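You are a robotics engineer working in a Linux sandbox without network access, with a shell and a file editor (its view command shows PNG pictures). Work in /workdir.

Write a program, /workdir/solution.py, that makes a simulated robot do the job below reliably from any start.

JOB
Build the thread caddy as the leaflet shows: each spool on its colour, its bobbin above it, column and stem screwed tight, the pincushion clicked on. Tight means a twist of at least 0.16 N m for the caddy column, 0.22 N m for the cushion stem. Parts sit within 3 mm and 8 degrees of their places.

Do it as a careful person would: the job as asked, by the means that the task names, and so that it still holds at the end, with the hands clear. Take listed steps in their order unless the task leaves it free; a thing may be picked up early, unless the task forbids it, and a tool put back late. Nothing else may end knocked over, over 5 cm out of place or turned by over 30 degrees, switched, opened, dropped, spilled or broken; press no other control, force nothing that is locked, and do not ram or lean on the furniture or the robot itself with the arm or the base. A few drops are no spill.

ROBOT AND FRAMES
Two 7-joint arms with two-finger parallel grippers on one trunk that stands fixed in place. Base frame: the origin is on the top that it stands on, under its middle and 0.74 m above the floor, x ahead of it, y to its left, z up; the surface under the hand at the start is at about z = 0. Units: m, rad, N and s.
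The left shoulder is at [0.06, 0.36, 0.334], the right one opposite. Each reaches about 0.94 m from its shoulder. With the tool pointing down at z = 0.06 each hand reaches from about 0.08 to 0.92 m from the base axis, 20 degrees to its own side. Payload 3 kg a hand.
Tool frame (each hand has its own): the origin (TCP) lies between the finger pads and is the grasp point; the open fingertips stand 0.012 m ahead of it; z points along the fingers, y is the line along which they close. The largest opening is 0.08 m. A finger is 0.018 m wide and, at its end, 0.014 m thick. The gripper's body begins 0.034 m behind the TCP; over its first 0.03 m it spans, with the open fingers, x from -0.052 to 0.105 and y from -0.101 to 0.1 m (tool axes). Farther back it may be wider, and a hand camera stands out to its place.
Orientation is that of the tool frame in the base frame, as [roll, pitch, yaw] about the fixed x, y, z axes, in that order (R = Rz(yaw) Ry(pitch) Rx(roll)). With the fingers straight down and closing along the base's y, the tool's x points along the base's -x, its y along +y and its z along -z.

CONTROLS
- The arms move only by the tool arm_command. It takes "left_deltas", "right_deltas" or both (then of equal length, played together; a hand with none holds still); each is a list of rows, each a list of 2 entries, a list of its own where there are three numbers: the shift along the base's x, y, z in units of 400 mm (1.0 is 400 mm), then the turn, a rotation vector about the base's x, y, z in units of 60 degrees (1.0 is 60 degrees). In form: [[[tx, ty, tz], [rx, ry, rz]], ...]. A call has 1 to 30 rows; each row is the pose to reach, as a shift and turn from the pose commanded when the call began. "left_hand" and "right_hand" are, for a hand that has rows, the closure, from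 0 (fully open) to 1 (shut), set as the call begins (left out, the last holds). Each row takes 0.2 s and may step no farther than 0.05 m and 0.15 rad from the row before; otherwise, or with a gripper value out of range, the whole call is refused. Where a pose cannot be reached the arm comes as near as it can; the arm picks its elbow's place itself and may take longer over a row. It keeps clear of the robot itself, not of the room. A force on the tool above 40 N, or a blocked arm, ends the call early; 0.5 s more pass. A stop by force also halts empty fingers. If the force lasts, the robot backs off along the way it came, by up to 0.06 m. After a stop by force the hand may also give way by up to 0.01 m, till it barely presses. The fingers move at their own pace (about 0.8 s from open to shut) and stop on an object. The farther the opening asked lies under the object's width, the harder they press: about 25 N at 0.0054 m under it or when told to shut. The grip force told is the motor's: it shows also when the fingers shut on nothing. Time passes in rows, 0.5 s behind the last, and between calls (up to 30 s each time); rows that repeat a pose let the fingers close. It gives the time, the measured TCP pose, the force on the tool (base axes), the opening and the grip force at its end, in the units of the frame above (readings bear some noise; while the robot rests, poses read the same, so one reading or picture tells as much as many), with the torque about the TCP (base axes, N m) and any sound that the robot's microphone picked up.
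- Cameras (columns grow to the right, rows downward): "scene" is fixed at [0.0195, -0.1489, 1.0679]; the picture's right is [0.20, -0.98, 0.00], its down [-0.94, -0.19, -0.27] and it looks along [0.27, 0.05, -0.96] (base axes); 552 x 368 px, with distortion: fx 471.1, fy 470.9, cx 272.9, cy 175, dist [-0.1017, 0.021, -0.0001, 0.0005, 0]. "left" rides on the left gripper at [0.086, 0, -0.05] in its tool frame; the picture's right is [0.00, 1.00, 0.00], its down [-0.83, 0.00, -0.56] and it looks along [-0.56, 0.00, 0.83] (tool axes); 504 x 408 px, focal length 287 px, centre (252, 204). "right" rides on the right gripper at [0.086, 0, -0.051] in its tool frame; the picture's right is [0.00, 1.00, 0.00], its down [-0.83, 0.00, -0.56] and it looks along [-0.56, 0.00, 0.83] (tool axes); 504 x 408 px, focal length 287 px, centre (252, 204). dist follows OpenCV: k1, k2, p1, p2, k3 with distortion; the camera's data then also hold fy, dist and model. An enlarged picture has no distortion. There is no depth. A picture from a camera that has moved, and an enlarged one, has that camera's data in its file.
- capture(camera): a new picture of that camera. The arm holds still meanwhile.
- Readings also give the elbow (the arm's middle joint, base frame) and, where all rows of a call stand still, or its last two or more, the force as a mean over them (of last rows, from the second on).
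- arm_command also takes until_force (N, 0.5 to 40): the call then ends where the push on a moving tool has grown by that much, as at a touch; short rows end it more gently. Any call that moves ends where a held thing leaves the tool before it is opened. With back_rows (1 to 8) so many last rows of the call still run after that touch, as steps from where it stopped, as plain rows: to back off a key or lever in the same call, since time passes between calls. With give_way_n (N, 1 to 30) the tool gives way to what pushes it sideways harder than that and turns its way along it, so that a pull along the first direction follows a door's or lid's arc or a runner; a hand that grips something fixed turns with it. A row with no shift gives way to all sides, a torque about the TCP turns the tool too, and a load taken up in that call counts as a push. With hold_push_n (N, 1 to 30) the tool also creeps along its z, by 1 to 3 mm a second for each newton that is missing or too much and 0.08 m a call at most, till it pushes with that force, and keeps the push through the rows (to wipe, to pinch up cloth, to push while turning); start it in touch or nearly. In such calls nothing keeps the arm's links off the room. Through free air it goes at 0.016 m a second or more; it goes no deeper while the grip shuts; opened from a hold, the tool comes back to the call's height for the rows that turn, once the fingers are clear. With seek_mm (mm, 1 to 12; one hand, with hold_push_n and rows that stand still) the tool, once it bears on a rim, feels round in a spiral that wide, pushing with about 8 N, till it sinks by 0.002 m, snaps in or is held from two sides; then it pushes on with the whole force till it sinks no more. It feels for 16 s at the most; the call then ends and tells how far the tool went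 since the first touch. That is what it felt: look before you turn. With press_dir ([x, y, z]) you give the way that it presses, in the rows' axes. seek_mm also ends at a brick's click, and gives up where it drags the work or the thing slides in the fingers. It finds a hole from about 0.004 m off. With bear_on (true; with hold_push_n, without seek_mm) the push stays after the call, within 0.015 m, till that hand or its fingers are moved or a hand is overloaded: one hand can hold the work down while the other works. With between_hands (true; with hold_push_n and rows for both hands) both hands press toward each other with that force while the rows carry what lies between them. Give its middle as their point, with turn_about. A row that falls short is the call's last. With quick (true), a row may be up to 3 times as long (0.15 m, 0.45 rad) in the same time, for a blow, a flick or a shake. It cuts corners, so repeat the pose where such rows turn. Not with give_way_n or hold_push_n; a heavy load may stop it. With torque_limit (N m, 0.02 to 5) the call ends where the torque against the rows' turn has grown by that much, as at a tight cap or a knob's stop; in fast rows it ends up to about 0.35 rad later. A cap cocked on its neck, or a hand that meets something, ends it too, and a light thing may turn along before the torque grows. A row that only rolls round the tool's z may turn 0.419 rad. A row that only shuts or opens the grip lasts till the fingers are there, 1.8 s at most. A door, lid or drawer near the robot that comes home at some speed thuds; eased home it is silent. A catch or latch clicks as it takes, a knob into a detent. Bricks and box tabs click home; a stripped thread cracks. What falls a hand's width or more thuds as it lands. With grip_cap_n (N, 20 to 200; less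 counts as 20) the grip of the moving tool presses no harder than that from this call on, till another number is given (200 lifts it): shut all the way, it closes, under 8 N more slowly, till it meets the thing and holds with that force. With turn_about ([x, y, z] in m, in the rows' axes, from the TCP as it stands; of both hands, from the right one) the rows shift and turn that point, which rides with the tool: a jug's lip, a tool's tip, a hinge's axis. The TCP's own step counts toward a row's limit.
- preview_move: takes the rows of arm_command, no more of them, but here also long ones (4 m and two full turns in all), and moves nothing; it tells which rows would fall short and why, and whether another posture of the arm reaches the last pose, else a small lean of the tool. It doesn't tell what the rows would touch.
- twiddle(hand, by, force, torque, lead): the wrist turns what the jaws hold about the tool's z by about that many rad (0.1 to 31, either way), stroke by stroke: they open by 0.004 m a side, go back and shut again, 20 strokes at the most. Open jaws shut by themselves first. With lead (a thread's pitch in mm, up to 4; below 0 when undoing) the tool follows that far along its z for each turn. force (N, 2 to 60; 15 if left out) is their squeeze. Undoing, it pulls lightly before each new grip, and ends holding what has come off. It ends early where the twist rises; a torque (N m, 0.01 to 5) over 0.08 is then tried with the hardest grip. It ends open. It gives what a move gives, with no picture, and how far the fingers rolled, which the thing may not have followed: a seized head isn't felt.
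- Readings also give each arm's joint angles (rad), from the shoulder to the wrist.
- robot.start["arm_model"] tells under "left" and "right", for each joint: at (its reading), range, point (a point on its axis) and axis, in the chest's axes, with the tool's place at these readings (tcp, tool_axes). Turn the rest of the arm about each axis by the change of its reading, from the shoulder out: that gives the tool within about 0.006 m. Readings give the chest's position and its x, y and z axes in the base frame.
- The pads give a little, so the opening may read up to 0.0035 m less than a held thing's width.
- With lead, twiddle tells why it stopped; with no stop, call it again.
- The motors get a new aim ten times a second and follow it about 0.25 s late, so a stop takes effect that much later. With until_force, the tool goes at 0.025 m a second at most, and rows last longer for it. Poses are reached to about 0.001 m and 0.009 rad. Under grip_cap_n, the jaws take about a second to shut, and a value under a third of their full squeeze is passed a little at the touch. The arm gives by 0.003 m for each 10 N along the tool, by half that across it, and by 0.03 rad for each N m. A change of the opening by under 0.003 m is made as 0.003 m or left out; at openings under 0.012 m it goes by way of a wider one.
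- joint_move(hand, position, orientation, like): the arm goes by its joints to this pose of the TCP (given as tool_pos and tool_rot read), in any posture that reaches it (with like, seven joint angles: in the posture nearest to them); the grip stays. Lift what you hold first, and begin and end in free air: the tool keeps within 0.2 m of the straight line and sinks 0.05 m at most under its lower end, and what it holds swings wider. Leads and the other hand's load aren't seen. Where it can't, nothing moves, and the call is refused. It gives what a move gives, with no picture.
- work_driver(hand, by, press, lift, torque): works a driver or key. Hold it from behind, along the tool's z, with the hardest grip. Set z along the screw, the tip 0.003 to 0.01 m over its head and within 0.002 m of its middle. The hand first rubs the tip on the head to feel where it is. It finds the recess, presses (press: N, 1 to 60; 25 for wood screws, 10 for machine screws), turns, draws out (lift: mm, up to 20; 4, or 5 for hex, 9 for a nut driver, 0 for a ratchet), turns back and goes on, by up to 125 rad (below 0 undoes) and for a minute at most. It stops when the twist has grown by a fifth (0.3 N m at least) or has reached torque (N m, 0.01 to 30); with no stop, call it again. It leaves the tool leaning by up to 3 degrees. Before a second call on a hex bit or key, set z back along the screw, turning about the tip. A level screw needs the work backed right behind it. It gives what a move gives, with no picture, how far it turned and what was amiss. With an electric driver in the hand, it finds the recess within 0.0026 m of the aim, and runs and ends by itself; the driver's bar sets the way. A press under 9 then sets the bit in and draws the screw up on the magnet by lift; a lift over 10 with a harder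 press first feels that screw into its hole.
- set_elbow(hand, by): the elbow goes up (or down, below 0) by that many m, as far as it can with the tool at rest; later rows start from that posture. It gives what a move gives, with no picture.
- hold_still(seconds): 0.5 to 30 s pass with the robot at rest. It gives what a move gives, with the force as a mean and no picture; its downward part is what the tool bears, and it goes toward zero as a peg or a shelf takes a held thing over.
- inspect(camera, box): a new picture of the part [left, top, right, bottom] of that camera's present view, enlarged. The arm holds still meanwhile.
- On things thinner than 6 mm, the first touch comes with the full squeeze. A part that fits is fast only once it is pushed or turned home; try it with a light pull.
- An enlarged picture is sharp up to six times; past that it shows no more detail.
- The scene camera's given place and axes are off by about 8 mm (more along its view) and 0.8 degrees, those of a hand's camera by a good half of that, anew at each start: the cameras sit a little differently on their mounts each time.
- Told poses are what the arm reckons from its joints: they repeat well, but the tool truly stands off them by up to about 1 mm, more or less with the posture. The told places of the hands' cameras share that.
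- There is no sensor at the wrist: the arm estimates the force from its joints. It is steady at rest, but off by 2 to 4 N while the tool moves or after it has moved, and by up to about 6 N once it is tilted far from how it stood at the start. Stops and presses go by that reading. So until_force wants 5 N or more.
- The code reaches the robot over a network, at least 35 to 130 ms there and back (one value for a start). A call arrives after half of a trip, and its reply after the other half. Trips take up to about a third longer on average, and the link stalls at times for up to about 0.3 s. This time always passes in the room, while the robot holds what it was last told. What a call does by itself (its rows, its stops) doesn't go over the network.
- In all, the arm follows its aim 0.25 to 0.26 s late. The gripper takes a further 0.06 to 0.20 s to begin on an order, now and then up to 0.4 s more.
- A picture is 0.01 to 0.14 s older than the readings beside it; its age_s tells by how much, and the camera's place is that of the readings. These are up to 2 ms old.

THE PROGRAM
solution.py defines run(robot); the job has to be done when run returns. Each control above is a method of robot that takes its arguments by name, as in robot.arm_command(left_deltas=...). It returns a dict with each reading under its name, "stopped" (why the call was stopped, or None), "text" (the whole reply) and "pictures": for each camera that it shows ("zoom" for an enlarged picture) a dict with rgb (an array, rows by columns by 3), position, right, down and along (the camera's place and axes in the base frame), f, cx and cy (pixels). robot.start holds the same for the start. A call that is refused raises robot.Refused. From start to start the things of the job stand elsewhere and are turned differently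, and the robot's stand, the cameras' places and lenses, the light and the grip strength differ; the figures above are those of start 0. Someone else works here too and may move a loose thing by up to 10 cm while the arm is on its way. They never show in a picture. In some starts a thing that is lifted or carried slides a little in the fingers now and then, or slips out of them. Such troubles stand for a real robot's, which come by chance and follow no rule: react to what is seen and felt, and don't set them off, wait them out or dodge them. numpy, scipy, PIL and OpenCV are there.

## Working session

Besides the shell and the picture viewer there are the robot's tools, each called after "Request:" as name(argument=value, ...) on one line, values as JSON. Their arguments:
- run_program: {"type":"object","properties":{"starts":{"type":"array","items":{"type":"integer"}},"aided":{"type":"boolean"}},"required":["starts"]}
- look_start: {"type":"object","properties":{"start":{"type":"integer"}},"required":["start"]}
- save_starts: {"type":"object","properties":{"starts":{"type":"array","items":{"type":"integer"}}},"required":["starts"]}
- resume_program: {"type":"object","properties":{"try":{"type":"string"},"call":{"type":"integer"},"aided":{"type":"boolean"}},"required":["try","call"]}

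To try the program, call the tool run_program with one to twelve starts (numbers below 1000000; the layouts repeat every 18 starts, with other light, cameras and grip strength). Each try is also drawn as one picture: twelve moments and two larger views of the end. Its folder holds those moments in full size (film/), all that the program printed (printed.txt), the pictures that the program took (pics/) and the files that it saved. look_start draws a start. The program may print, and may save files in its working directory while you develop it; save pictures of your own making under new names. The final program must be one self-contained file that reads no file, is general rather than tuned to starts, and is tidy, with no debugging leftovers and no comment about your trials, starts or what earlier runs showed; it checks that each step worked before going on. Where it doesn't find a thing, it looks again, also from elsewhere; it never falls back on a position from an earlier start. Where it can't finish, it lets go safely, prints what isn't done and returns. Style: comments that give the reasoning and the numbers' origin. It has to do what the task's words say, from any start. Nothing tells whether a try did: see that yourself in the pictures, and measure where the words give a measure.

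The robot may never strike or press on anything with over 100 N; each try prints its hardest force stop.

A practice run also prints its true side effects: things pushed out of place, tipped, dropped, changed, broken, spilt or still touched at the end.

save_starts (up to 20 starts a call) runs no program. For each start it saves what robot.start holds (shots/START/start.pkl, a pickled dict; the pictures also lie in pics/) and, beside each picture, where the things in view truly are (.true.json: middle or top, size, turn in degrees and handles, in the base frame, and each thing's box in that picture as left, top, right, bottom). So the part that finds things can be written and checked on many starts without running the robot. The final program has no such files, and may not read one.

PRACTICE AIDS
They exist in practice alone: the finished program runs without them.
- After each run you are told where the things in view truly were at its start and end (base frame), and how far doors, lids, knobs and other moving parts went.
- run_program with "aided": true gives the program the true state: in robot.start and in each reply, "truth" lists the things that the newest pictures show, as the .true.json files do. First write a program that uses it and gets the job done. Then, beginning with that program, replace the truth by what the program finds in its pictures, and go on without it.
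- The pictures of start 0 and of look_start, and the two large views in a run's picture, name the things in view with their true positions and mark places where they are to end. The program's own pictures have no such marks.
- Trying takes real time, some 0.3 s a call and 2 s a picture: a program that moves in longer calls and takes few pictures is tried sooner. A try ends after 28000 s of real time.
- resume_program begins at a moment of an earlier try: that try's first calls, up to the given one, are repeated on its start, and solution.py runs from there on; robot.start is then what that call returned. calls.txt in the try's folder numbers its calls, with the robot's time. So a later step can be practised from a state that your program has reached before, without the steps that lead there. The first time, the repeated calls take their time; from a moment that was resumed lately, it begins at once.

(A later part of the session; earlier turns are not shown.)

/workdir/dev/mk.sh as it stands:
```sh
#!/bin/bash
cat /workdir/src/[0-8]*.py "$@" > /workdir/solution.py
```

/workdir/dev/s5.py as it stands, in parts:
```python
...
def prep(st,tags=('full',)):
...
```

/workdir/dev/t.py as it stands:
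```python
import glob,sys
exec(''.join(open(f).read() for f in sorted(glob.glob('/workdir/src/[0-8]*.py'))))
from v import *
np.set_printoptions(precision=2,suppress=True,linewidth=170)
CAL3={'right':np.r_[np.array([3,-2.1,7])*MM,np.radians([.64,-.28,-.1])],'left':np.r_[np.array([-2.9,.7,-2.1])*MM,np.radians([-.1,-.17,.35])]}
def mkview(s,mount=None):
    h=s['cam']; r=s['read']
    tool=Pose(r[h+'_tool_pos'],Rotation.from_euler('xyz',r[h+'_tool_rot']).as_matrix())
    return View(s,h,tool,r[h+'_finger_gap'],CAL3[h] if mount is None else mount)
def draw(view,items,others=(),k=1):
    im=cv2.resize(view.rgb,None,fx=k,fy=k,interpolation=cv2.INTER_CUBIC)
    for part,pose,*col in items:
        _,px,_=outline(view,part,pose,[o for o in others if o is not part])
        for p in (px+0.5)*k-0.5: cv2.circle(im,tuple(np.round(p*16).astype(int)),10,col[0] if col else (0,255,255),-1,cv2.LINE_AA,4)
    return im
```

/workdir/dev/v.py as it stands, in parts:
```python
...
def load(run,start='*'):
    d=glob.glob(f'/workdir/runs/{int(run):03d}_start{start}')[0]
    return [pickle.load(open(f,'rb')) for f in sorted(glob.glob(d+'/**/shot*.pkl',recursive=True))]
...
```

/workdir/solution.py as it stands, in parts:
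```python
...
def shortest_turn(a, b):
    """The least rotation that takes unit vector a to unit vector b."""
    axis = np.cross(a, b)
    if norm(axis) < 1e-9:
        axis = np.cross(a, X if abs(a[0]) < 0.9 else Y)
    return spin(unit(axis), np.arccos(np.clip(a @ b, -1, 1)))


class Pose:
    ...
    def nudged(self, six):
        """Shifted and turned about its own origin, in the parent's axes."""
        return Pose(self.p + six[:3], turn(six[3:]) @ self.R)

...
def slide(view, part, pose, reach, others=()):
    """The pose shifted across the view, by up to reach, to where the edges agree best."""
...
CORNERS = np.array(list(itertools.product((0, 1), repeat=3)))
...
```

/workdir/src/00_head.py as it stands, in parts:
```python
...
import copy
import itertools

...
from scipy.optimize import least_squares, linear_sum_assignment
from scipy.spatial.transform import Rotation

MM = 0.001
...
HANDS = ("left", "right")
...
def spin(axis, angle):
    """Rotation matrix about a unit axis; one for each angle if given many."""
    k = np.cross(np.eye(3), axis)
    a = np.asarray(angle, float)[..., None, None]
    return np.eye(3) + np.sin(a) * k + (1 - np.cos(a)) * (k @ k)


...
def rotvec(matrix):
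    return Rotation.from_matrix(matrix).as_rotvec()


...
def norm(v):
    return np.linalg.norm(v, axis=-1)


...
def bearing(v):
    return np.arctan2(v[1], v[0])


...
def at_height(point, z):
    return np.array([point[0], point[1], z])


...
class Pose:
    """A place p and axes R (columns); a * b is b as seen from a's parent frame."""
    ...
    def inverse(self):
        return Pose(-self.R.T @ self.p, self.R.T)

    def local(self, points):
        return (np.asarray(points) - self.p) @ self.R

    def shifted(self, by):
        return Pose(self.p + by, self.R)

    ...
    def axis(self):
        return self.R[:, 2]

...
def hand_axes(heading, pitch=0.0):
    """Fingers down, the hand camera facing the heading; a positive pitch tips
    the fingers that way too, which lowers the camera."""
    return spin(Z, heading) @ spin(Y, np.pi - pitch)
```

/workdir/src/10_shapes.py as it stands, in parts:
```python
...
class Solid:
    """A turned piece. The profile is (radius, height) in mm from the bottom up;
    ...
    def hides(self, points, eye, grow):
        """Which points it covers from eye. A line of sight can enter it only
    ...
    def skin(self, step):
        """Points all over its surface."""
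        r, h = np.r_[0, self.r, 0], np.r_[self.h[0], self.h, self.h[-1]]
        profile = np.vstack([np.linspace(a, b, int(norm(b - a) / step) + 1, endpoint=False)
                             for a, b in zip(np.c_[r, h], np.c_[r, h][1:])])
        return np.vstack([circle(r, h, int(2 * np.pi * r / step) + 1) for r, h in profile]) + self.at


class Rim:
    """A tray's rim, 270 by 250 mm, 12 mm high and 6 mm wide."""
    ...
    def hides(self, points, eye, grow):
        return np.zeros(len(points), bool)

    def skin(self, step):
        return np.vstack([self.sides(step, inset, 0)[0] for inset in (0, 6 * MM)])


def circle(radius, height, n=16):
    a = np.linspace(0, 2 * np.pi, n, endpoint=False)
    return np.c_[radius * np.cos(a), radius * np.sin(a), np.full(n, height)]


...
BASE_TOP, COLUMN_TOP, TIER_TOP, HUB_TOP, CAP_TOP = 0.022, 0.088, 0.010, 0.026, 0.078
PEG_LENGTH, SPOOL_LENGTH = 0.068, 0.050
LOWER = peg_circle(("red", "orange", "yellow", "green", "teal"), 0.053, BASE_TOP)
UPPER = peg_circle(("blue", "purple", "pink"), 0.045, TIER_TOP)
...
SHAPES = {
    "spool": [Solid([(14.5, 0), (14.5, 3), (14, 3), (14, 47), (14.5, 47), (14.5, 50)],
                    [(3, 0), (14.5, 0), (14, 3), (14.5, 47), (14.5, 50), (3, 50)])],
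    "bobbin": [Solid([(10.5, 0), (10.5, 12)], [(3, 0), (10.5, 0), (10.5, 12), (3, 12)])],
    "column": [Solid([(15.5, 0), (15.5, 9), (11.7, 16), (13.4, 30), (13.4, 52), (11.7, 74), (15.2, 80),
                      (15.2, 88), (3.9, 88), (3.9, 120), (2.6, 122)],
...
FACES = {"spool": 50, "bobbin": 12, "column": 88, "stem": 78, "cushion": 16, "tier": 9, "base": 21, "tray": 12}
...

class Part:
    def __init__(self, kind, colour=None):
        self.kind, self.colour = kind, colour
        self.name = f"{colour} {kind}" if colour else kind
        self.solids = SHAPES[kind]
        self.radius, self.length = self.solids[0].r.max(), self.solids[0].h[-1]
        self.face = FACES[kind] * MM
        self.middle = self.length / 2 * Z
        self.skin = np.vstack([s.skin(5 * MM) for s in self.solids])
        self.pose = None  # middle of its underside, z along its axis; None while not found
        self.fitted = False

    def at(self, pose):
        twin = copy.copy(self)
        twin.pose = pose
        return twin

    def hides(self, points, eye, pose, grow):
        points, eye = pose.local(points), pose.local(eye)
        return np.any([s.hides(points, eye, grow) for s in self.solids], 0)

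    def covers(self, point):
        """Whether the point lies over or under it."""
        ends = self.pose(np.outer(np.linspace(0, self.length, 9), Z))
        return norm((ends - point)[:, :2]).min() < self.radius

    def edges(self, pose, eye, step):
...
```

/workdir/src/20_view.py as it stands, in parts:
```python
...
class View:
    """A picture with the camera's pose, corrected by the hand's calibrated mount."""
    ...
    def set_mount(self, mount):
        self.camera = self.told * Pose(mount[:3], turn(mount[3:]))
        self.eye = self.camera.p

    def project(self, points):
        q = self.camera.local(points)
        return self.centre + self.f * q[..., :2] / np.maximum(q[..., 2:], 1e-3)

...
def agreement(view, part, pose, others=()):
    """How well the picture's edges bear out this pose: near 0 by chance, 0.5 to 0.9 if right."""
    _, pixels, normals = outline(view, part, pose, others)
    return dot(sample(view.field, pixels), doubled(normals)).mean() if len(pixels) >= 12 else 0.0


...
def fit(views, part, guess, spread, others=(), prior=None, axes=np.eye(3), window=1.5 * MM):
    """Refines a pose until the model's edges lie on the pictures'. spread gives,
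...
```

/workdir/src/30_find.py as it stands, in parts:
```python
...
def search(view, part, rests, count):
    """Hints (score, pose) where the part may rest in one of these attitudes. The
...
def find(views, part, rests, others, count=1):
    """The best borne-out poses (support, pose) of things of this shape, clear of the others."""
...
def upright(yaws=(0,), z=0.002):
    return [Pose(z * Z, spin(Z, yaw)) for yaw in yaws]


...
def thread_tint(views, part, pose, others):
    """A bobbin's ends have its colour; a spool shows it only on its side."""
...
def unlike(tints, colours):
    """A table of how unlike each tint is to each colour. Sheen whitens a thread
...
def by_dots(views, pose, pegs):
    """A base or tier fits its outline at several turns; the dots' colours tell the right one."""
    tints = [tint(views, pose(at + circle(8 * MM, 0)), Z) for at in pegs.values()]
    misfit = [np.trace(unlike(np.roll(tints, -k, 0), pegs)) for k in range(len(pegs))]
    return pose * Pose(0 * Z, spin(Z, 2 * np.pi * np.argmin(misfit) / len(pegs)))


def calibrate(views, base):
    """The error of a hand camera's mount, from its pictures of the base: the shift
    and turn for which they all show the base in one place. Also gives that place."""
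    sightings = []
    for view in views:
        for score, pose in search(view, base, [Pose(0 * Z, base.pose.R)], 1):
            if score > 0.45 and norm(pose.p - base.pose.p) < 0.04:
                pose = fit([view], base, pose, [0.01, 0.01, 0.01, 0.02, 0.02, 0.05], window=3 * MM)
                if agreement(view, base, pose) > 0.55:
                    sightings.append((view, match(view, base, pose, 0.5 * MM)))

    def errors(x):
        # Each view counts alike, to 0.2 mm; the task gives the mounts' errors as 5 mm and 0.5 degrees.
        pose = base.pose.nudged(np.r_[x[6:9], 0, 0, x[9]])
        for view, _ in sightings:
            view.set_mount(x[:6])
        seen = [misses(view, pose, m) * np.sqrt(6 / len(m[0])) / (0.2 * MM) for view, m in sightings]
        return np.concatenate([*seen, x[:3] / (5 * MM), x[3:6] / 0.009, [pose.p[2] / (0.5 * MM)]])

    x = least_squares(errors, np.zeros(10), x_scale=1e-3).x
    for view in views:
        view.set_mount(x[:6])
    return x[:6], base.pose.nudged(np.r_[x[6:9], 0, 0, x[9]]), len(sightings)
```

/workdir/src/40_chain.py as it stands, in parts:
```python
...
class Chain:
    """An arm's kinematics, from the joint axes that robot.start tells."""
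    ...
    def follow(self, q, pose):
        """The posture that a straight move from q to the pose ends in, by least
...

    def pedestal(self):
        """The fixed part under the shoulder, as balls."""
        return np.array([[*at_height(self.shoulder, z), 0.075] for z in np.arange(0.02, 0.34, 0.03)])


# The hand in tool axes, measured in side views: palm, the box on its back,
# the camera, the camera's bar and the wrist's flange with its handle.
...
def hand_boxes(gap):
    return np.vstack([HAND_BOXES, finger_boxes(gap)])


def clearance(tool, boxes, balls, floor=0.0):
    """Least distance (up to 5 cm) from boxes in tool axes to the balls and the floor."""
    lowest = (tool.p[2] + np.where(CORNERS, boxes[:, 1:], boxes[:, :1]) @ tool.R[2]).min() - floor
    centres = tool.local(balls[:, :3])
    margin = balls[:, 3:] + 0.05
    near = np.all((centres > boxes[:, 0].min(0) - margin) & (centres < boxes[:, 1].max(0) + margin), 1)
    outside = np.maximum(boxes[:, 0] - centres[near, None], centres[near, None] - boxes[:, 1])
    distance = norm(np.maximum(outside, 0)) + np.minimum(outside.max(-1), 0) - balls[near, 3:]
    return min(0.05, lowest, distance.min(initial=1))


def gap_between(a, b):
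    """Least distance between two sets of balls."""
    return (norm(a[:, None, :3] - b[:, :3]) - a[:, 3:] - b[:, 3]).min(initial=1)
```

```bash
cd /workdir; python3 - <<'E'
s=open('/workdir/src/10_shapes.py').read()
a=s.index('class Part:'); b=s.index('    def at(self, pose):')
s=s[:a]+'''class Part:
    """A thing on the table. It belongs at `seat` on its anchor, over a pin that
    stands `pin` high above that seat."""

    def __init__(self, kind, colour=None, anchor=None, seat=None, pin=None):
        self.kind, self.colour, self.anchor, self.seat, self.pin = kind, colour, anchor, seat, pin
        self.name = f"{colour} {kind}" if colour else kind
        self.solids = SHAPES[kind]
        self.radius, self.length = self.solids[0].r.max(), self.solids[0].h[-1]
        self.face, self.middle = FACES[kind] * MM, self.length / 2 * Z
        self.skin = np.vstack([s.skin(5 * MM) for s in self.solids])
        self.pose = None  # middle of its underside, z along its axis; None while lost or held
        self.fitted = False

    @property
    def home(self):
        return self.anchor.pose * Pose(self.seat)

'''+s[b:]
open('/workdir/src/10_shapes.py','w').write(s)

s=open('/workdir/src/40_chain.py').read()
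a=s.index('    def pedestal(self):'); b=s.index('# The hand in tool axes')
s=s[:a].rstrip()+'\n\n\n'+s[b:]
s=s.replace('''    return (norm(a[:, None, :3] - b[:, :3]) - a[:, 3:] - b[:, 3]).min(initial=1)
''','''    b = b[b[:, 2] + b[:, 3] > (a[:, 2] - a[:, 3]).min() - 0.05]
    return (cdist(a[:, :3], b[:, :3]) - a[:, 3:] - b[:, 3]).min(initial=0.05)


def as_balls(points, radius=0.0):
    return np.c_[points, np.full(len(points), radius)]
''')
open('/workdir/src/40_chain.py','w').write(s)
s=open('/workdir/src/00_head.py').read()
s=s.replace('from scipy.spatial.transform','from scipy.spatial.distance import cdist\nfrom scipy.spatial.transform')
open('/workdir/src/00_head.py','w').write(s)
E
cat > src/50_scene.py <<'E'
# ---------------------------------------------------------------- what stands on the table

TRAY_FLOOR = 0.004
# The robot's own fixed parts: the camera post with its foot and cross bar, and the arms' pedestals.
POST = np.vstack([as_balls(Solid([(60, 0), (60, 70)]).skin(0.01)),
                  as_balls(np.linspace((-0.1, 0, 0.1), (0.06, 0, 0.1), 9), 0.04),
                  as_balls(np.linspace((-0.01, 0, 0.12), (-0.14, 0, 0.65), 19), 0.045)])
PEDESTAL = np.vstack([as_balls(Solid([(76, 0), (74, 60), (62, 140), (62, 330)]).skin(0.01)),
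                      as_balls(np.array(list(itertools.product(np.linspace(-0.15, 0.01, 17), (-0.087, 0.087),
                                                               (0.008, 0.02)))), 0.008),
                      as_balls(np.linspace((-0.1, 0, 0.03), (-0.03, 0, 0.05), 5), 0.07)])
# Room that the hands leave free, in a tray's axes: behind the left one for the leaflet
# (A3, leaning back at 60 degrees), beside the right one for the heap of cloth.
LEAFLET_ROOM = np.array([(0.15 + 0.5 * s + max(0, s - 0.3), y, 0.87 * min(s, 0.3))
                         for s in np.arange(0, 0.4, 0.012) for y in np.arange(-0.26, 0.35, 0.015)])
CLOTH_ROOM = Solid([(125, 0), (115, 30), (65, 115)], at=(0.105, -0.28, 0)).skin(0.012)


class Scene:
    def __init__(self, shoulders):
        self.base = Part("base")
        column = Part("column", None, self.base, BASE_TOP * Z, 0.009)
        self.tier = Part("tier", None, column, COLUMN_TOP * Z, 0.034)
        stem = Part("stem", None, self.tier, HUB_TOP * Z, 0.008)
        cushion = Part("cushion", None, stem, CAP_TOP * Z, 0.008)

        def threads(anchor, pegs):
            return [Part(kind, colour, anchor, pegs[colour] + z * Z, PEG_LENGTH - z)
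                    for kind, z in (("spool", 0), ("bobbin", SPOOL_LENGTH)) for colour in reversed(pegs)]

        self.parts = [column, *threads(self.base, LOWER), self.tier, stem, *threads(self.tier, UPPER), cushion]
        self.trays = []
        self.fixed = np.vstack([POST, *(PEDESTAL + np.r_[s[:2], 0, 0] for s in shoulders)])

    def things(self, but=None):
        return [p for p in (self.base, *self.parts) if p.pose is not None and p is not but]

    def near(self, point, but=None):
        """The things that could cover this point from a camera."""
        return [p for p in self.things(but) if norm((p.pose.p - point)[:2]) < 0.15 + p.radius]

    def balls(self, but=None):
        return np.vstack([self.fixed, *(as_balls(p.pose(p.skin)) for p in self.things(but) + self.trays)])

    def floor(self, point):
        inside = any(np.all(np.abs(t.pose.local(point)[:2]) < Rim.half) for t in self.trays)
        return TRAY_FLOOR if inside else 0.0

    @property
    def safe_level(self):
        """Hands travel above every loose part, since someone may have moved one."""
        return 0.005 + max((p.skin[:, 2].max() for p in self.parts if not p.fitted), default=0.05)

    def shift_caddy(self, anchor, pose):
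        """Takes a new measure of one piece of the caddy; the rest goes along."""
        shift = pose.p - anchor.pose.p
        for piece in self.things():
            if piece.fitted or piece is self.base:
                piece.pose = piece.pose.shifted(shift)
        anchor.pose = pose

    def find_base(self, views):
        for view in views:
            for score, pose in search(view, self.base, upright(np.radians(np.arange(0, 72, 6)), 0), 1):
                pose = fit([view], self.base, pose, [4 * MM, 4 * MM, 0, 0, 0, 0.1], window=3 * MM)
                # Nothing else scores over 0.45; the base itself scores about 0.7.
                if score > 0.55 and agreement(view, self.base, pose) > 0.5:
                    self.base.pose = by_dots([view], pose, LOWER)
                    return

    def find_parts(self, views):
        """Places the parts that are not yet placed and stand upright, the large ones first."""
        for kind in ("tier", "stem", "column", "cushion", "spool", "bobbin"):
            wanted = [p for p in self.parts if p.kind == kind and p.pose is None]
            if not wanted:
                continue
            rests = upright(np.radians(np.arange(0, 120, 8))) if kind == "tier" else upright()
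            poses = [pose for score, pose in find(views, wanted[0], rests, self.things(), len(wanted))
                     if score > (0.75 if kind == "cushion" else 0.5)]
            pairs = list(zip(poses, wanted))
            if poses and wanted[0].colour:
                twins = [wanted[0].at(pose) for pose in poses]
                tints = [thread_tint(views, t, t.pose, [o for o in self.things() + twins if o is not t]) for t in twins]
                chosen = linear_sum_assignment(unlike(tints, [p.colour for p in wanted]))
                pairs = [(poses[i], wanted[j]) for i, j in zip(*chosen)]
            for pose, part in pairs:
                pose = Pose(at_height(pose.p, self.floor(pose.p)), pose.R)
                part.pose = by_dots(views, pose, UPPER) if kind == "tier" else pose

    def find_trays(self, views):
        """The leaflet's print can pass for a tray, but only the trays flank the base."""
        tray, yaw = Part("tray"), bearing(self.base.pose.R[:, 0])
        found = find(views, tray, upright(yaw + np.radians(np.arange(-25, 26, 2.5)), 0), [self.base], 4)
        for side, room in ((1, LEAFLET_ROOM), (-1, CLOTH_ROOM)):
            for score, pose in found:
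                ahead, beside, _ = self.base.pose.local(pose.p)
                if score > 0.6 and abs(ahead) < 0.2 and 0.15 < side * beside < 0.45:
                    self.trays.append(tray.at(Pose(at_height(pose.p, 0), pose.R)))
                    self.fixed = np.vstack([self.fixed, as_balls(pose(room), 3 * MM)])
                    break


E
cat > src/60_arm.py <<'E'
# ---------------------------------------------------------------- moving an arm

class Setback(Exception):
    """A step did not work out; the part is looked for and taken anew."""


CAMERA = np.array([0.086, 0, -0.05])  # in tool axes
# Out to its own side and high up, where it is in no picture and in nobody's way.
PARKED = np.array([-1.2, -0.3, 0, 2.2, 0, 1.24, -0.8])
TOUCH = 7  # N; the force reading is off by up to 4 N while the arm moves


class Arm:
    def __init__(self, robot, hand, readings, scene):
        self.robot, self.hand, self.readings, self.scene = robot, hand, readings, scene
        self.chain = Chain(robot.start, hand)
        self.other = None
        self.mount = np.zeros(6)
        self.load = self.hold = None  # the held part, and its pose in tool axes

    def call(self, control, **arguments):
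        reply = getattr(self.robot, control)(**arguments)
        self.readings.update(reply)
        return reply

    def read(self, name):
        return np.array(self.readings[f"{self.hand}_{name}"], float)

    @property
    def tool(self):
        return Pose(self.read("tool_pos"), Rotation.from_euler("xyz", self.read("tool_rot")).as_matrix())

    @property
    def q(self):
        return self.read("joint angles")

    @property
    def gap(self):
        return float(self.read("finger_gap"))

    def command(self, rows, **options):
        return self.call("arm_command", **{f"{self.hand}_deltas": rows}, **options)

    def move(self, pose, step=0.025, **options):
        """A straight move. Tells whether it went through without a stop."""
        shift, twist = pose.p - self.tool.p, rotvec(pose.R @ self.tool.R.T)
        n = int(np.clip(np.ceil(max(norm(shift) / step, norm(twist) / 0.08)), 1, 30))
        rows = [[(k / n * shift / 0.4).tolist(), (k / n * twist / (np.pi / 3)).tolist()] for k in range(1, n + 1)]
        return not self.command(rows, **options)["stopped"]

    def settle(self, pose):
        """A move ends within a millimetre; a second one takes out most of the rest."""
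        for _ in range(3):
            if norm(pose.p - self.tool.p) < 0.25 * MM and norm(rotvec(pose.R @ self.tool.R.T)) < 0.004:
                break
            if not self.move(pose):
                raise Setback(f"the {self.hand} hand met something")

    def feel(self, pose, step=0.005):
        """Goes toward the pose until it touches something; gives the way that is left."""
        self.move(pose, step, until_force=TOUCH)
        return norm(pose.p - self.tool.p)

    def stay(self, rows, **options):
        return self.command([[[0, 0, 0], [0, 0, 0]]] * rows, **options)

    def set_gap(self, gap):
        self.stay(1, **{f"{self.hand}_hand": float(np.clip(1 - gap / 0.08, 0, 1))})

    def look(self, points=None):
        """The whole picture, or one enlarged round these points."""
        if points is None:
            picture = self.call("capture", camera=self.hand)["pictures"][self.hand]
        else:
            pixels = self.plain_view().project(points)
            size = np.array([504, 408])
            low, high = np.clip(pixels.min(0), 0, size), np.clip(pixels.max(0), 0, size)
            half = size / 2 * np.clip(((high - low + 12) / size).max(), 1 / 6, 1)
            centre = np.clip((low + high) / 2, half, size - half)
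            box = np.round(np.r_[centre - half, centre + half]).astype(int).tolist()
            picture = self.call("inspect", camera=self.hand, box=box)["pictures"]["zoom"]
        return View(picture, self.hand, self.tool, self.gap, self.mount)

    def plain_view(self):
        """The camera as it stands now, for projecting; the picture in it is the first one."""
        first = self.robot.start["pictures"][self.hand]
        start = Pose(self.robot.start[f"{self.hand}_tool_pos"],
                     Rotation.from_euler("xyz", self.robot.start[f"{self.hand}_tool_rot"]).as_matrix())
        view = View(first, self.hand, self.tool, self.gap, np.zeros(6))
        view.told = self.tool * start.inverse() * view.told
        view.set_mount(self.mount)
        return view

    def boxes(self):
        """The hand and its load."""
        boxes = hand_boxes(self.gap)
        return boxes if self.load is None else np.vstack([boxes, load_box(self.load, self.hold)])

    def body(self, q):
        """The whole arm as balls, the hand as a large one."""
        return np.vstack([self.chain.balls(q), [*self.chain.pose(q)((0.02, 0, -0.07)), 0.115]])

    def room(self, q, boxes, balls, floor):
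        """The least clearance of the hand and the links in this posture."""
        links = self.chain.balls(q)
        return min(clearance(self.chain.pose(q), boxes, np.vstack([balls, links[:5]]), floor),
                   gap_between(links[5:], balls), (links[:, 2] - links[:, 3]).min())

    def routes(self, goal):
        """Ways through joint space, the direct one first, then ever higher, then roundabout ones."""
        start = self.q
        yield [start, goal]
        for rise in (0.04, 0.08, 0.14, 0.22):
            ends = [self.chain.follow(q, self.chain.pose(q).shifted(rise * Z)) for q in (start, goal)]
            ends = [q if up is None else up for q, up in zip((start, goal), ends)]
            yield [start, *ends, goal]
        dice = np.random.default_rng(0)
        for spread in np.linspace(0.1, 1.0, 400):
            first, last = ends if dice.random() < 0.5 else (start, goal)
            via = first + dice.random() * (last - first) + spread * dice.normal(size=7)
            yield [start, first, np.clip(via, self.chain.low + 0.1, self.chain.high - 0.1), last, goal]

    def travel(self, goal):
        """Goes to a posture by a way that is clear of everything known."""
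        balls = np.vstack([self.scene.balls(), self.other.body(self.other.q)])
        space = self.boxes(), balls, self.scene.safe_level
        margin = min(0.02, self.room(self.q, *space) - 2 * MM, self.room(goal, *space) - 2 * MM)
        for route in self.routes(goal):
            if all(self.room(q, *space) > margin for q in divide(route, 0.04)):
                # Short hops keep the robot's own path close to the checked one.
                for q in divide(route, 0.8):
                    self.hop(q)
                return
        raise Setback(f"no free way for the {self.hand} arm")

    def hop(self, q):
        pose = self.chain.pose(q)
        try:
            reply = self.call("joint_move", hand=self.hand, position=pose.p.tolist(), like=q.tolist(),
                              orientation=Rotation.from_matrix(pose.R).as_euler("xyz").tolist())
        except self.robot.Refused as refusal:
            raise Setback(f"the {self.hand} arm can't go there: {refusal}") from None
        if reply["stopped"]:
            raise Setback(f"the {self.hand} arm was stopped: {reply['stopped']}")

    def park(self):
        if np.abs(self.q - PARKED).max() > 0.2:
            self.travel(PARKED)


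def divide(route, step):
    """Postures along a route, at most `step` rad apart; the light last joint may turn thrice as far."""
    for a, b in zip(route, route[1:]):
        n = int(np.ceil(np.abs((b - a) / [1, 1, 1, 1, 1.5, 1.5, 3]).max() / step - 1e-6))
        yield from (a + (b - a) * k / n for k in range(1, n + 1))


def load_box(part, hold):
    points = hold(part.skin)
    return np.array([[points.min(0), points.max(0)]])


E
cat > src/70_plan.py <<'E'
# ---------------------------------------------------------------- choosing grips

HEADINGS = np.radians(np.arange(0, 360, 10))
# For an upright part: the TCP's height on it, and its width there. The pads reach
# from 12 mm below the TCP to 7 mm above it. The tier is taken by a peg, since the
# palm does not fit between the pegs.
GRIPS = {"spool": (0.045, 0.029), "bobbin": (0.015, 0.021), "column": (0.091, 0.031),
         "stem": (0.078, 0.048), "cushion": (0.017, 0.049), "tier": (0.071, 0.005)}


def opening(part):
    """Open jaws stand this far apart for it: 5 mm of play a side."""
    return GRIPS[part.kind][1] + 0.010


@dataclass
class Approach:
    """A way straight down to a tool pose, from a posture above it."""
    arm: Arm
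    tool: Pose
    above: np.ndarray
    cost: float
    drop: float = 0.0


def approach(arm, tool, gap, balls, high_balls, high_boxes, sight):
    """How to come down to this tool pose with open jaws, or None. The high things
    count only at the start, where the hand has to be clear for travel. sight is
    the share of the work that the camera sees from a tool pose."""
    boxes, chain = hand_boxes(gap), arm.chain
    room = 1.0
    for rise in np.arange(0, 0.13, 0.01):
        room = min(room, clearance(tool.shifted(rise * Z), boxes, balls, -1))
        if room < 2 * MM:
            return None
    postures = chain.postures(tool)
    starts = (tool.shifted(rise * Z) for rise in np.arange(0.04, 0.3, 0.015))
    start = next((s for s in starts if clearance(s, high_boxes, high_balls, arm.scene.safe_level) > 0.022), None)
    if start is None:
        return None
    for q in postures[np.argsort(chain.strain(postures))[:24:8]]:
        above = chain.follow(q, start)
        if above is not None and min(arm.room(p, boxes[:5], balls, -1) for p in (q, above)) > 2 * MM:
            strain = max(chain.strain(q), chain.strain(above))
            return Approach(arm, tool, above, strain + 0.008 / room + 2 * (1 - sight(tool)))
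    return None


def sight_of(points, others, rise):
    def share(tool):
        eye = tool(CAMERA) + rise * Z
        return 1 - np.any([o.hides(points, eye, o.pose, MM) for o in others] or [False], 0).mean()
    return share


def obstacles(arm, but=None):
    return np.vstack([arm.scene.balls(but), arm.other.body(PARKED)])


def grips(part, pitch):
    """Tool poses that close square to the part's axis."""
    height = GRIPS[part.kind][0]
    if part.kind == "bobbin":
        height = 0.003 + 0.012 * np.cos(pitch) + 0.009 * abs(np.sin(pitch))  # lowest corner 3 mm up
    spots = [at_height(at, height) for at in UPPER.values()] if part.kind == "tier" else [height * Z]
    return [Pose(part.pose(spot), hand_axes(heading, pitch)) for spot in spots for heading in HEADINGS]


def ways_to_take(arm, part, pitch):
    scene = arm.scene
    balls, high = obstacles(arm, part), obstacles(arm)
    sight = sight_of(part.pose(circle(part.radius, part.face, 8)), scene.near(part.pose.p, part), 0.06)
    ways = (approach(arm, tool, opening(part), balls, high, hand_boxes(opening(part)), sight)
            for tool in grips(part, pitch))
    return sorted((w for w in ways if w), key=lambda w: w.cost)


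def way_to_put(arm, part, hold, home):
    """The best approach that brings the part, held like this, to that pose."""
    scene, balls = arm.scene, obstacles(arm, part)
    high_boxes = np.vstack([hand_boxes(opening(part)), load_box(part, hold)])
    pin = home(circle(4 * MM, part.pin, 6))
    sight = sight_of(pin, scene.near(home.p, part), part.pin + 0.025)
    turns = [0] if part.kind == "tier" else HEADINGS
    # Where the palm would meet the stem's cap, a spool is let go short of its seat and slides the rest.
    for drop in (0, 0.006, 0.012, 0.018) if part.kind == "spool" else (0,):
        tools = ((home * Pose(drop * Z, spin(Z, a)) * hold.inverse()) for a in turns)
        ways = [w for w in (approach(arm, t, opening(part), balls, balls, high_boxes, sight) for t in tools) if w]
        if ways:
            best = min(ways, key=lambda w: w.cost)
            return Approach(arm, best.tool, best.above, best.cost + 50 * drop, drop)
    return None


E
sed -i 's/^import itertools/import itertools\nfrom dataclasses import dataclass/' src/00_head.py
cd dev; cat > s12.py <<'E'
from s5 import *
class FakeRobot:
    def __init__(s,st): s.start=pickle.load(open(f'/workdir/shots/{st}/start.pkl','rb'))
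def world(st):
    rb=FakeRobot(st); rd=dict(rb.start)
    sc=Scene([Chain(rb.start,h).shoulder for h in HANDS]); arms=[Arm(rb,h,rd,sc) for h in HANDS]; arms[0].other,arms[1].other=arms[1],arms[0]
    for h in HANDS: rd[h+'_joint angles']=PARKED
    try: d=pickle.load(open(f'../tmp/scene{st}.pkl','rb'))
    except FileNotFoundError:
        S,V,B,out=prep(st); sc.base.pose=B.pose; sc.find_trays(V); sc.find_parts(V)
        d=([(p.pose.p,p.pose.R) if p.pose else None for p in (sc.base,*sc.parts)],[(t.pose.p,t.pose.R) for t in sc.trays],sc.fixed); pickle.dump(d,open(f'../tmp/scene{st}.pkl','wb'))
    for p,x in zip((sc.base,*sc.parts),d[0]): p.pose=x and Pose(*x)
    sc.trays=[Part('tray').at(Pose(*x)) for x in d[1]]
    if len(sc.trays)==2: sc.fixed=np.vstack([POST,*(PEDESTAL+np.r_[a.chain.shoulder[:2],0,0] for a in arms),as_balls(sc.trays[0].pose(LEAFLET_ROOM),3*MM),as_balls(sc.trays[1].pose(CLOTH_ROOM),3*MM)])
    return sc,arms
if __name__=='__main__':
  for st in map(int,sys.argv[1:]):
    sc,arms=world(st); print('START',st,sc.base.pose.p,len(sc.trays),len(sc.balls()))
    for part in sc.parts:
        t=time.time(); line=f'{part.name:14}'
        if part.pose is not None:
          line+=f'{part.pose.p[:2]}'
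          for arm in arms:
            W=ways_to_take(arm,part,0)
            hold=(W[0].tool if W else grips(part,0)[0]).inverse()*part.pose
            P=way_to_put(arm,part,hold,part.home)
            line+=f" {arm.hand[0]}: take {W[0].cost if W else np.nan:5.2f} ({len(W):3}) put {P.cost if P else np.nan:5.2f} {P.drop if P else 0:5}"
        print(line,f'{time.time()-t:.1f}s'); part.pose=part.home; part.fitted=True
E
(python3 s12.py 0 > ../tmp/o1 & python3 s12.py 7 >../tmp/o2; wait); cat ../tmp/o1 ../tmp/o2
```

```text
START 0 [ 0.26 -0.13 -0.  ] 2 16277
column        [0.37 0.19] l: take  0.72 ( 36) put  0.40     0 r: take  0.16 ( 36) put  2.93     0 3.6s
teal spool    [ 0.34 -0.3 ] l: take  0.61 ( 14) put  0.81     0 r: take  7.42 ( 13) put  3.14     0 2.1s
green spool   [0.3  0.03] l: take  0.40 ( 35) put  0.73     0 r: take  0.40 ( 36) put  1.22     0 3.7s
yellow spool  [0.3  0.19] l: take  7.25 ( 15) put  0.79     0 r: take  0.46 ( 24) put  5.76     0 2.4s
orange spool  [0.37 0.03] l: take  0.30 ( 35) put  0.82     0 r: take  0.30 ( 36) put   nan     0 4.8s
red spool     [ 0.28 -0.3 ] l: take  0.29 ( 28) put  2.96     0 r: take   nan (  0) put   nan     0 5.4s
teal bobbin   [0.2  0.19] l: take  6.47 (  4) put  2.52     0 r: take  1.01 ( 20) put  4.06     0 3.2s
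green bobbin  [ 0.24 -0.37] l: take  0.34 (  8) put  2.52     0 r: take   nan (  0) put  3.06     0 2.6s
yellow bobbin [ 0.1  -0.47] l: take   nan (  0) put  2.52     0 r: take   nan (  0) put  4.97     0 1.4s
orange bobbin [ 0.28 -0.36] l: take  0.36 ( 26) put  2.52     0 r: take  5.68 ( 12) put  9.15     0 4.1s
red bobbin    [0.18 0.1 ] l: take   nan (  0) put  2.52     0 r: take  1.79 (  6) put   nan     0 1.6s
tier          [ 0.38 -0.42] l: take   nan (  0) put  0.19     0 r: take  0.63 (101) put  2.48     0 4.2s
stem          [ 0.41 -0.29] l: take  0.16 ( 36) put  0.43     0 r: take  0.85 ( 36) put  1.98     0 3.2s
pink spool    [0.25 0.09] l: take  2.12 ( 24) put  3.44 0.018 r: take  0.24 ( 26) put  4.10 0.018 4.1s
purple spool  [0.25 0.19] l: take  3.34 ( 36) put  3.42 0.018 r: take  0.20 ( 36) put  5.68 0.018 3.1s
blue spool    [0.3  0.11] l: take  1.76 ( 35) put  3.41 0.018 r: take  0.16 ( 36) put  6.69 0.018 3.9s
pink bobbin   [0.19 0.14] l: take  2.47 ( 32) put  2.53     0 r: take  0.33 ( 32) put  3.18     0 2.7s
purple bobbin [0.2  0.03] l: take  2.62 (  7) put  2.52     0 r: take  1.99 (  8) put  4.75     0 2.2s
blue bobbin   [ 0.29 -0.41] l: take   nan (  0) put  2.52     0 r: take  1.95 ( 36) put  5.76     0 2.6s
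cushion       [0.37 0.12] l: take  0.25 ( 13) put  1.07     0 r: take  0.25 ( 13) put  2.39     0 2.5s
START 7 [0.24 0.25 0.  ] 2 16277
column        [0.36 0.59] l: take  0.32 ( 36) put   nan     0 r: take   nan (  0) put  0.40     0 3.9s
teal spool    [0.33 0.09] l: take  0.75 ( 14) put   nan     0 r: take  0.66 ( 14) put  0.83     0 2.3s
green spool   [0.28 0.43] l: take   nan (  0) put   nan     0 r: take   nan (  0) put  0.73     0 5.2s
yellow spool  [0.28 0.59] l: take  2.73 ( 26) put   nan     0 r: take   nan (  0) put  1.36     0 4.2s
orange spool  [0.35 0.43] l: take  4.58 ( 36) put   nan     0 r: take   nan (  0) put  0.74     0 5.4s
red spool     [0.27 0.08] l: take  1.49 ( 26) put   nan     0 r: take  0.30 ( 28) put  3.45     0 3.8s
teal bobbin   [0.17 0.59] l: take  5.71 ( 12) put  8.60     0 r: take   nan (  0) put  2.52     0 2.0s
green bobbin  [0.2  0.08] l: take   nan (  0) put  8.88     0 r: take   nan (  0) put  2.52     0 1.5s
yellow bobbin [ 0.08 -0.09] l: take   nan (  0) put  9.38     0 r: take   nan (  0) put  2.52     0 1.4s
orange bobbin [0.23 0.02] l: take  0.48 ( 29) put  8.81     0 r: take  0.31 ( 31) put  2.52     0 4.2s
red bobbin    [0.18 0.49] l: take   nan (  0) put  8.55     0 r: take   nan (  0) put  2.53     0 0.8s
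tier          [ 0.36 -0.03] l: take  0.16 (108) put   nan     0 r: take  0.16 (108) put   nan     0 4.6s
stem          [0.39 0.09] l: take  0.16 ( 36) put   nan     0 r: take  0.16 ( 36) put  0.43     0 3.0s
pink spool    [0.22 0.47] l: take   nan (  0) put   nan     0 r: take   nan (  0) put  3.43 0.018 4.1s
purple spool  [0.23 0.56] l: take  3.36 ( 36) put   nan     0 r: take   nan (  0) put  3.43 0.018 3.2s
blue spool    [0.28 0.51] l: take  3.21 ( 36) put   nan     0 r: take   nan (  0) put  3.55 0.018 3.2s
pink bobbin   [0.18 0.53] l: take  2.59 ( 30) put   nan     0 r: take   nan (  0) put  2.52     0 3.0s
purple bobbin [0.18 0.43] l: take   nan (  0) put   nan     0 r: take   nan (  0) put  2.52     0 1.4s
blue bobbin   [ 0.27 -0.02] l: take  0.19 ( 36) put   nan     0 r: take  0.19 ( 36) put  3.19     0 2.8s
cushion       [0.36 0.52] l: take  1.68 ( 13) put   nan     0 r: take   nan (  0) put  1.07     0 2.5s
```

```bash
cd /workdir; python3 - <<'E'
s=open('/workdir/src/70_plan.py').read()
s=s.replace('''    room = 1.0
    for rise in np.arange(0, 0.13, 0.01):
        room = min(room, clearance(tool.shifted(rise * Z), boxes, balls, -1))
''','''    room, beside = 1.0, balls[balls[:, 2] + balls[:, 3] > lowest(tool, boxes) - 2 * MM]
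    for rise in np.arange(0, 0.13, 0.01):
        room = min(room, clearance(tool.shifted(rise * Z), boxes, beside, -1))
''')
s+='''def viewpoint(arm, target, distance, headings):
    """The easiest posture in which the camera is aimed at the target from this far, or None."""
    balls, options = obstacles(arm), []
    for heading, pitch in itertools.product(headings, (0, -0.25, 0.25, -0.5)):
        axes = hand_axes(heading, pitch)
        tool = Pose(target - axes @ (CAMERA + distance * CAMERA_AXIS), axes)
        postures = arm.chain.postures(tool)
        if len(postures):
            q = postures[arm.chain.strain(postures).argmin()]
            if arm.room(q, arm.boxes(), balls, arm.scene.safe_level) > 0.02:
                options.append((arm.chain.strain(q) + abs(pitch), q))
    return min(options, key=lambda o: o[0])[1] if options else None


'''
open('/workdir/src/70_plan.py','w').write(s)
s=open('/workdir/src/40_chain.py').read()
s=s.replace('''def clearance(''','''def lowest(tool, boxes):
    return (tool.p[2] + np.where(CORNERS, boxes[:, 1:], boxes[:, :1]) @ tool.R[2]).min()


def clearance(''')
s=s.replace('''    lowest = (tool.p[2] + np.where(CORNERS, boxes[:, 1:], boxes[:, :1]) @ tool.R[2]).min() - floor
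''','').replace("min(0.05, lowest, distance","min(0.05, lowest(tool, boxes) - floor, distance")
open('/workdir/src/40_chain.py','w').write(s)
s=open('/workdir/src/60_arm.py').read()
s=s.replace("CAMERA = np.array([0.086, 0, -0.05])  # in tool axes","CAMERA, CAMERA_AXIS = np.array([0.086, 0, -0.05]), np.array([-0.56, 0, 0.83])  # in tool axes")
open('/workdir/src/60_arm.py','w').write(s)
s=open('/workdir/src/50_scene.py').read()
s=s.replace('''        self.trays = []
''','''        self.trays, self.surveyed = [], False
''')
s=s.replace('''        return 0.005 + max(''','''        if not self.surveyed:
            return 0.29  # the leaflet is the tallest thing
        return 0.005 + max(''')
s=s.replace('''                    break

''','''                    break
        self.surveyed = True

''')
open('/workdir/src/50_scene.py','w').write(s)
s=open('/workdir/src/30_find.py').read()
s=s.replace('''        # Each view counts alike, to 0.2 mm; the task''','''        # A view is good to a thousandth of its distance; the task''')
s=s.replace('''np.sqrt(6 / len(m[0])) / (0.2 * MM) for view, m in sightings]''','''np.sqrt(6 / len(m[0])) / (0.001 * norm(view.told.p - base.pose.p))
                for view, m in sightings]''')
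open('/workdir/src/30_find.py','w').write(s)
E
cat > src/80_job.py <<'E'
# ---------------------------------------------------------------- the job

# Places of the TCP, heading and pitch from which the cameras see the whole table
# from two sides, well above the leaflet.
STATIONS = {"left": (((0.40, 0.45, 0.36), 0, -0.45), ((0.40, 0.12, 0.36), 0, -0.45),
                     ((0.42, 0.00, 0.37), np.pi, -0.15), ((0.42, 0.40, 0.37), np.pi, -0.15)),
            "right": (((0.40, -0.30, 0.36), 0, -0.45), ((0.40, 0.00, 0.36), 0, -0.45),
                      ((0.42, 0.20, 0.37), np.pi, -0.15), ((0.42, -0.25, 0.37), np.pi, -0.15))}


class Job:
    def __init__(self, robot):
        readings = dict(robot.start)
        self.scene = Scene([Chain(robot.start, hand).shoulder for hand in HANDS])
        self.arms = left, right = [Arm(robot, hand, readings, self.scene) for hand in HANDS]
        left.other, right.other = right, left

    # ---- getting to know the table

    def overview(self, arm):
        arm.other.park()
        views = []
        for place, heading, pitch in STATIONS[arm.hand]:
            postures = arm.chain.postures(Pose(place, hand_axes(heading, pitch)))
            arm.travel(postures[arm.chain.strain(postures).argmin()])
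            views.append(arm.look())
        return views

    def survey(self):
        scene, base = self.scene, self.scene.base
        for arm in self.arms:
            arm.move(Pose(at_height(arm.tool.p, 0.4), arm.tool.R))
        views = {arm: self.overview(arm) for arm in self.arms}
        everything = sum(views.values(), [])
        scene.find_base(everything)
        for arm in self.arms:
            arm.mount, base.pose = calibrate(views[arm], base)
        scene.find_trays(everything)
        # Near views from four sides tell a shift of the camera from a turn of it.
        for arm in reversed(self.arms):
            arm.other.park()
            for heading in np.radians([180, 90, 0, -90]):
                q = viewpoint(arm, base.pose.p + 0.04 * Z, 0.24, heading + np.radians([0, -30, 30]))
                if q is not None:
                    arm.travel(q)
                    views[arm].append(arm.look(base.pose(base.skin)))
            arm.mount, base.pose = calibrate(views[arm], base)
        scene.find_parts(everything)

    # ---- measuring

    def locate(self, arm, part):
        """Measures a loose part from where the hand stands."""
        view = arm.look(part.pose(part.middle + 1.2 * (part.skin - part.middle)))
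        others = self.scene.near(part.pose.p, part)
        pose = slide(view, part, part.pose, 0.010, others)
        pose = fit([view], part, pose, [0.01, 0.01, 0.5 * MM, 0, 0, 0.1], others, part.pose)
        if agreement(view, part, pose, others) < 0.45:
            part.pose = None
            raise Setback("it is not where it was")
        part.pose = pose

    def measure_hold(self, arm, view):
        """How the load sits in the fingers. It can have slid or swung between the pads."""
        part, expected = arm.load, arm.tool * arm.hold
        options = []
        for swing in (0, -0.12, 0.12, -0.3, 0.3):
            guess = arm.tool * Pose(0 * Z, spin(Y, swing)) * arm.hold
            guess = slide(view, part, guess, 0.008)
            spread = [3 * MM, 1 * MM, 3 * MM, 0.005, 0.1, 0.005]
            pose = fit([view], part, guess, spread, prior=expected, axes=arm.tool.R)
            options.append((agreement(view, part, pose), pose))
        score, pose = max(options, key=lambda o: o[0])
        arm.hold = arm.tool.inverse() * pose
        return score


E
python3 - <<'E'
s=open('/workdir/src/30_find.py').read()
s=s.replace("base.pose.nudged(np.r_[x[6:9], 0, 0, x[9]]), len(sightings)","base.pose.nudged(np.r_[x[6:9], 0, 0, x[9]])")
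open('/workdir/src/30_find.py','w').write(s)
E
cat > dev/trace.py <<'E'

# ======== dev tracing
import pickle,time,functools
np.set_printoptions(precision=2,suppress=True,linewidth=200)
LOG=open('log.txt','w'); NSHOT=[0]; NCALL=[0]
def log(*a): print(*a,file=LOG,flush=True)
def P(p): return f"[{p.p[0]*1000:.1f} {p.p[1]*1000:.1f} {p.p[2]*1000:.1f} | ax {np.degrees(p.R[0,2]):.1f} {np.degrees(p.R[1,2]):.1f} | yaw {np.degrees(bearing(p.R[:,0])):.1f}]"
def H(p): return f"[{p.p[0]*1000:.2f} {p.p[1]*1000:.2f} {p.p[2]*1000:.2f} | sw {np.degrees(np.arctan2(p.R[0,2],-p.R[2,2])):.1f} side {np.degrees(np.arcsin(p.R[1,2])):.1f}]"
_call=Arm.call
def call(self,control,**a):
    NCALL[0]+=1
    try: r=_call(self,control,**a)
    except Exception as e: log('  REFUSED',NCALL[0],control,e); raise
    if control not in('capture','inspect'):
        o={k:v for k,v in a.items() if not k.endswith('deltas') and k not in('hand','position','orientation','like')}
        dq=np.abs(self.q-a['like']).max() if 'like' in a else 0
        log(f"  c{NCALL[0]} t{r.get('time',0):.0f} {self.hand[0]} {control[:5]} {o or ''} -> {self.tool.p*1000} gap {self.gap*1000:.1f} F{self.read('ft_force')} g{self.read('grasp_force'):.0f}",f'dq {dq:.2f}' if dq>.15 else '',r['stopped'] or '',r.get('sound') or '')
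        if r['stopped'] or control=='twiddle' or 'hold_push_n' in a or 'sound' in r['text'] or 'heard' in r['text']: log('     TEXT',' '.join(l for l in r['text'].split('\n') if not l.startswith(('left_','right_','chest','time'))))
    return r
Arm.call=call
_look=Arm.look
def look(self,points=None):
    v=_look(self,points)
    pic=dict(rgb=v.rgb,f=v.f,cx=v.centre[0]+.5,cy=v.centre[1]+.5,position=v.told.p,right=v.told.R[:,0],down=v.told.R[:,1],along=v.told.R[:,2])
    sc=self.scene
    pic.update(cam=self.hand,tag='full' if points is None else 'zoom',read={k:x for k,x in self.readings.items() if k.startswith(('left_','right_'))},mount=self.mount,truth=self.readings.get('truth'),
       scene={p.name:(p.pose.p,p.pose.R,p.fitted) for p in sc.things()},load=self.load and (self.load.name,self.hold.p,self.hold.R))
    pickle.dump(pic,open('shot%03d.pkl'%NSHOT[0],'wb')); NCALL[0]+=0; log(f'  shot {NSHOT[0]} f {v.f:.0f}'); v.n=NSHOT[0]; NSHOT[0]+=1
    return v
Arm.look=look
def dump_state(job,name='state.pkl'):
    sc=job.scene
    pickle.dump(dict(mounts=[a.mount for a in job.arms],parts={p.name:(p.pose.p,p.pose.R,p.fitted) for p in sc.things()},trays=[(t.pose.p,t.pose.R) for t in sc.trays],fixed=sc.fixed),open(name,'wb'))
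def part_named(job,n): return next(p for p in job.scene.parts if p.name==n)
E
cat > dev/e7.py <<'E'
def run(robot):
    job=Job(robot); sc=job.scene; t=time.time()
    job.survey(); dump_state(job); log('survey',time.time()-t,[a.mount*[1e3,1e3,1e3,57.3,57.3,57.3] for a in job.arms])
    for p in sc.things(): log(p.name,P(p.pose))
    L,R=job.arms
    for name,arm,pitch in (('orange spool',L,0),('orange spool',L,0.2),('green spool',L,0.45),('blue spool',L,-0.45),('yellow spool',L,0.8),('red bobbin',L,0),('red bobbin',L,0.4),('column',L,0.35),('cushion',L,0.35),('stem',R,0.35),('tier',R,0),('tier',R,0.3)):
        part=part_named(job,name); log('=====',name,pitch)
        arm.other.park()
        W=ways_to_take(arm,part,pitch)
        if not W: log('no way'); continue
        w=W[0]; log('cost',w.cost,P(w.tool)); was=part.pose
        arm.set_gap(opening(part)); arm.travel(w.above); top=arm.tool
        job.locate(arm,part); log('located',P(part.pose)); tool=w.tool.shifted(part.pose.p-was.p)
        near=tool.shifted(Z*(part.skin[:,2].max()+part.pose.p[2]+0.025-tool.p[2])); arm.settle(near)
        was=part.pose; job.locate(arm,part); log('located',P(part.pose)); tool=tool.shifted(part.pose.p-was.p)
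        arm.settle(Pose(at_height(tool.p,near.p[2]),tool.R))
        left=arm.feel(tool); log('left',left)
        arm.stay(6,**{arm.hand+'_hand':1.0})
        arm.load,arm.hold=part,arm.tool.inverse()*part.pose; log('expected',H(arm.hold)); home=part.pose; part.pose=None
        arm.move(tool.shifted(0.04*Z))
        v=arm.look((arm.tool*arm.hold)(part.skin)); s=job.measure_hold(arm,v); log('hold',H(arm.hold),s,P(arm.tool*arm.hold))
        back=arm.tool*arm.hold
        tool=Pose(home.p,shortest_turn(back.axis,Z)@back.R)*arm.hold.inverse()
        arm.settle(tool.shifted(0.01*Z)); log('left',arm.feel(tool.shifted(-0.0005*Z),0.002))
        arm.set_gap(opening(part)); arm.load=None; part.pose=home
        arm.move(top); job.locate(arm,part); log('after',P(part.pose))
E
dev/mk.sh dev/trace.py dev/e7.py; python3 -c "import ast;ast.parse(open('solution.py').read())"
```

```text
(no output)
```

Request:
run_program(starts=[3])

```text
start 3: the program ran to its end; ended at 345 s after 256 calls; force stops 0; side effects: none; picture: runs/011_start3/film.png
truly, at the start (base frame, m): caddy tier middle [0.361, -0.217, 0.043], turned -97.0 degrees; silk spool middle [0.287, -0.087, 0.029], turned -97.0 degrees; silk bobbin middle [0.33, 0.33, 0.01], turned 86.0 degrees; silk spool middle [0.455, 0.26, 0.029], turned -97.0 degrees; silk bobbin middle [0.256, -0.172, 0.01], turned -179.0 degrees; silk spool middle [0.399, 0.421, 0.029], turned -97.0 degrees; silk bobbin middle [0.157, -0.222, 0.006], turned 26.0 degrees; silk spool middle [0.38, 0.266, 0.029], turned -97.0 degrees; silk bobbin middle [0.246, -0.067, 0.01], turned -75.0 degrees; silk spool middle [0.346, -0.093, 0.029], turned -97.0 degrees; silk bobbin middle [0.3, 0.437, 0.01], turned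 -97.0 degrees; silk spool middle [0.389, 0.343, 0.029], turned -97.0 degrees; silk bobbin middle [0.208, -0.15, 0.01], turned -86.0 degrees; silk spool middle [0.344, 0.399, 0.029], turned -97.0 degrees; silk bobbin middle [0.288, 0.289, 0.01], turned -83.0 degrees; silk spool middle [0.335, 0.289, 0.029], turned 76.0 degrees
truly, at the end (base frame, m): caddy tier middle [0.362, -0.217, 0.043], turned -97.0 degrees; silk bobbin middle [0.33, 0.33, 0.01], turned 86.0 degrees; silk spool middle [0.455, 0.259, 0.029], turned -96.0 degrees; silk bobbin middle [0.256, -0.172, 0.01], turned -179.0 degrees; silk spool middle [0.399, 0.421, 0.029], turned -97.0 degrees; silk bobbin middle [0.157, -0.222, 0.006], turned 26.0 degrees; silk spool middle [0.38, 0.265, 0.029], turned -96.0 degrees; silk bobbin middle [0.3, 0.437, 0.01], turned -97.0 degrees; silk spool middle [0.389, 0.343, 0.029], turned -97.0 degrees; silk bobbin middle [0.208, -0.15, 0.01], turned -86.0 degrees; silk spool middle [0.344, 0.399, 0.029], turned -97.0 degrees; silk bobbin middle [0.288, 0.289, 0.01], turned -83.0 degrees; silk spool middle [0.335, 0.289, 0.029], turned 76.0 degrees; silk bobbin middle [0.289, 0.384, 0.01], turned -97.0 degrees; caddy column middle [0.477, 0.413, 0.065], turned -97.0 degrees; pincushion middle [0.468, 0.344, 0.021], turned -97.0 degrees
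```

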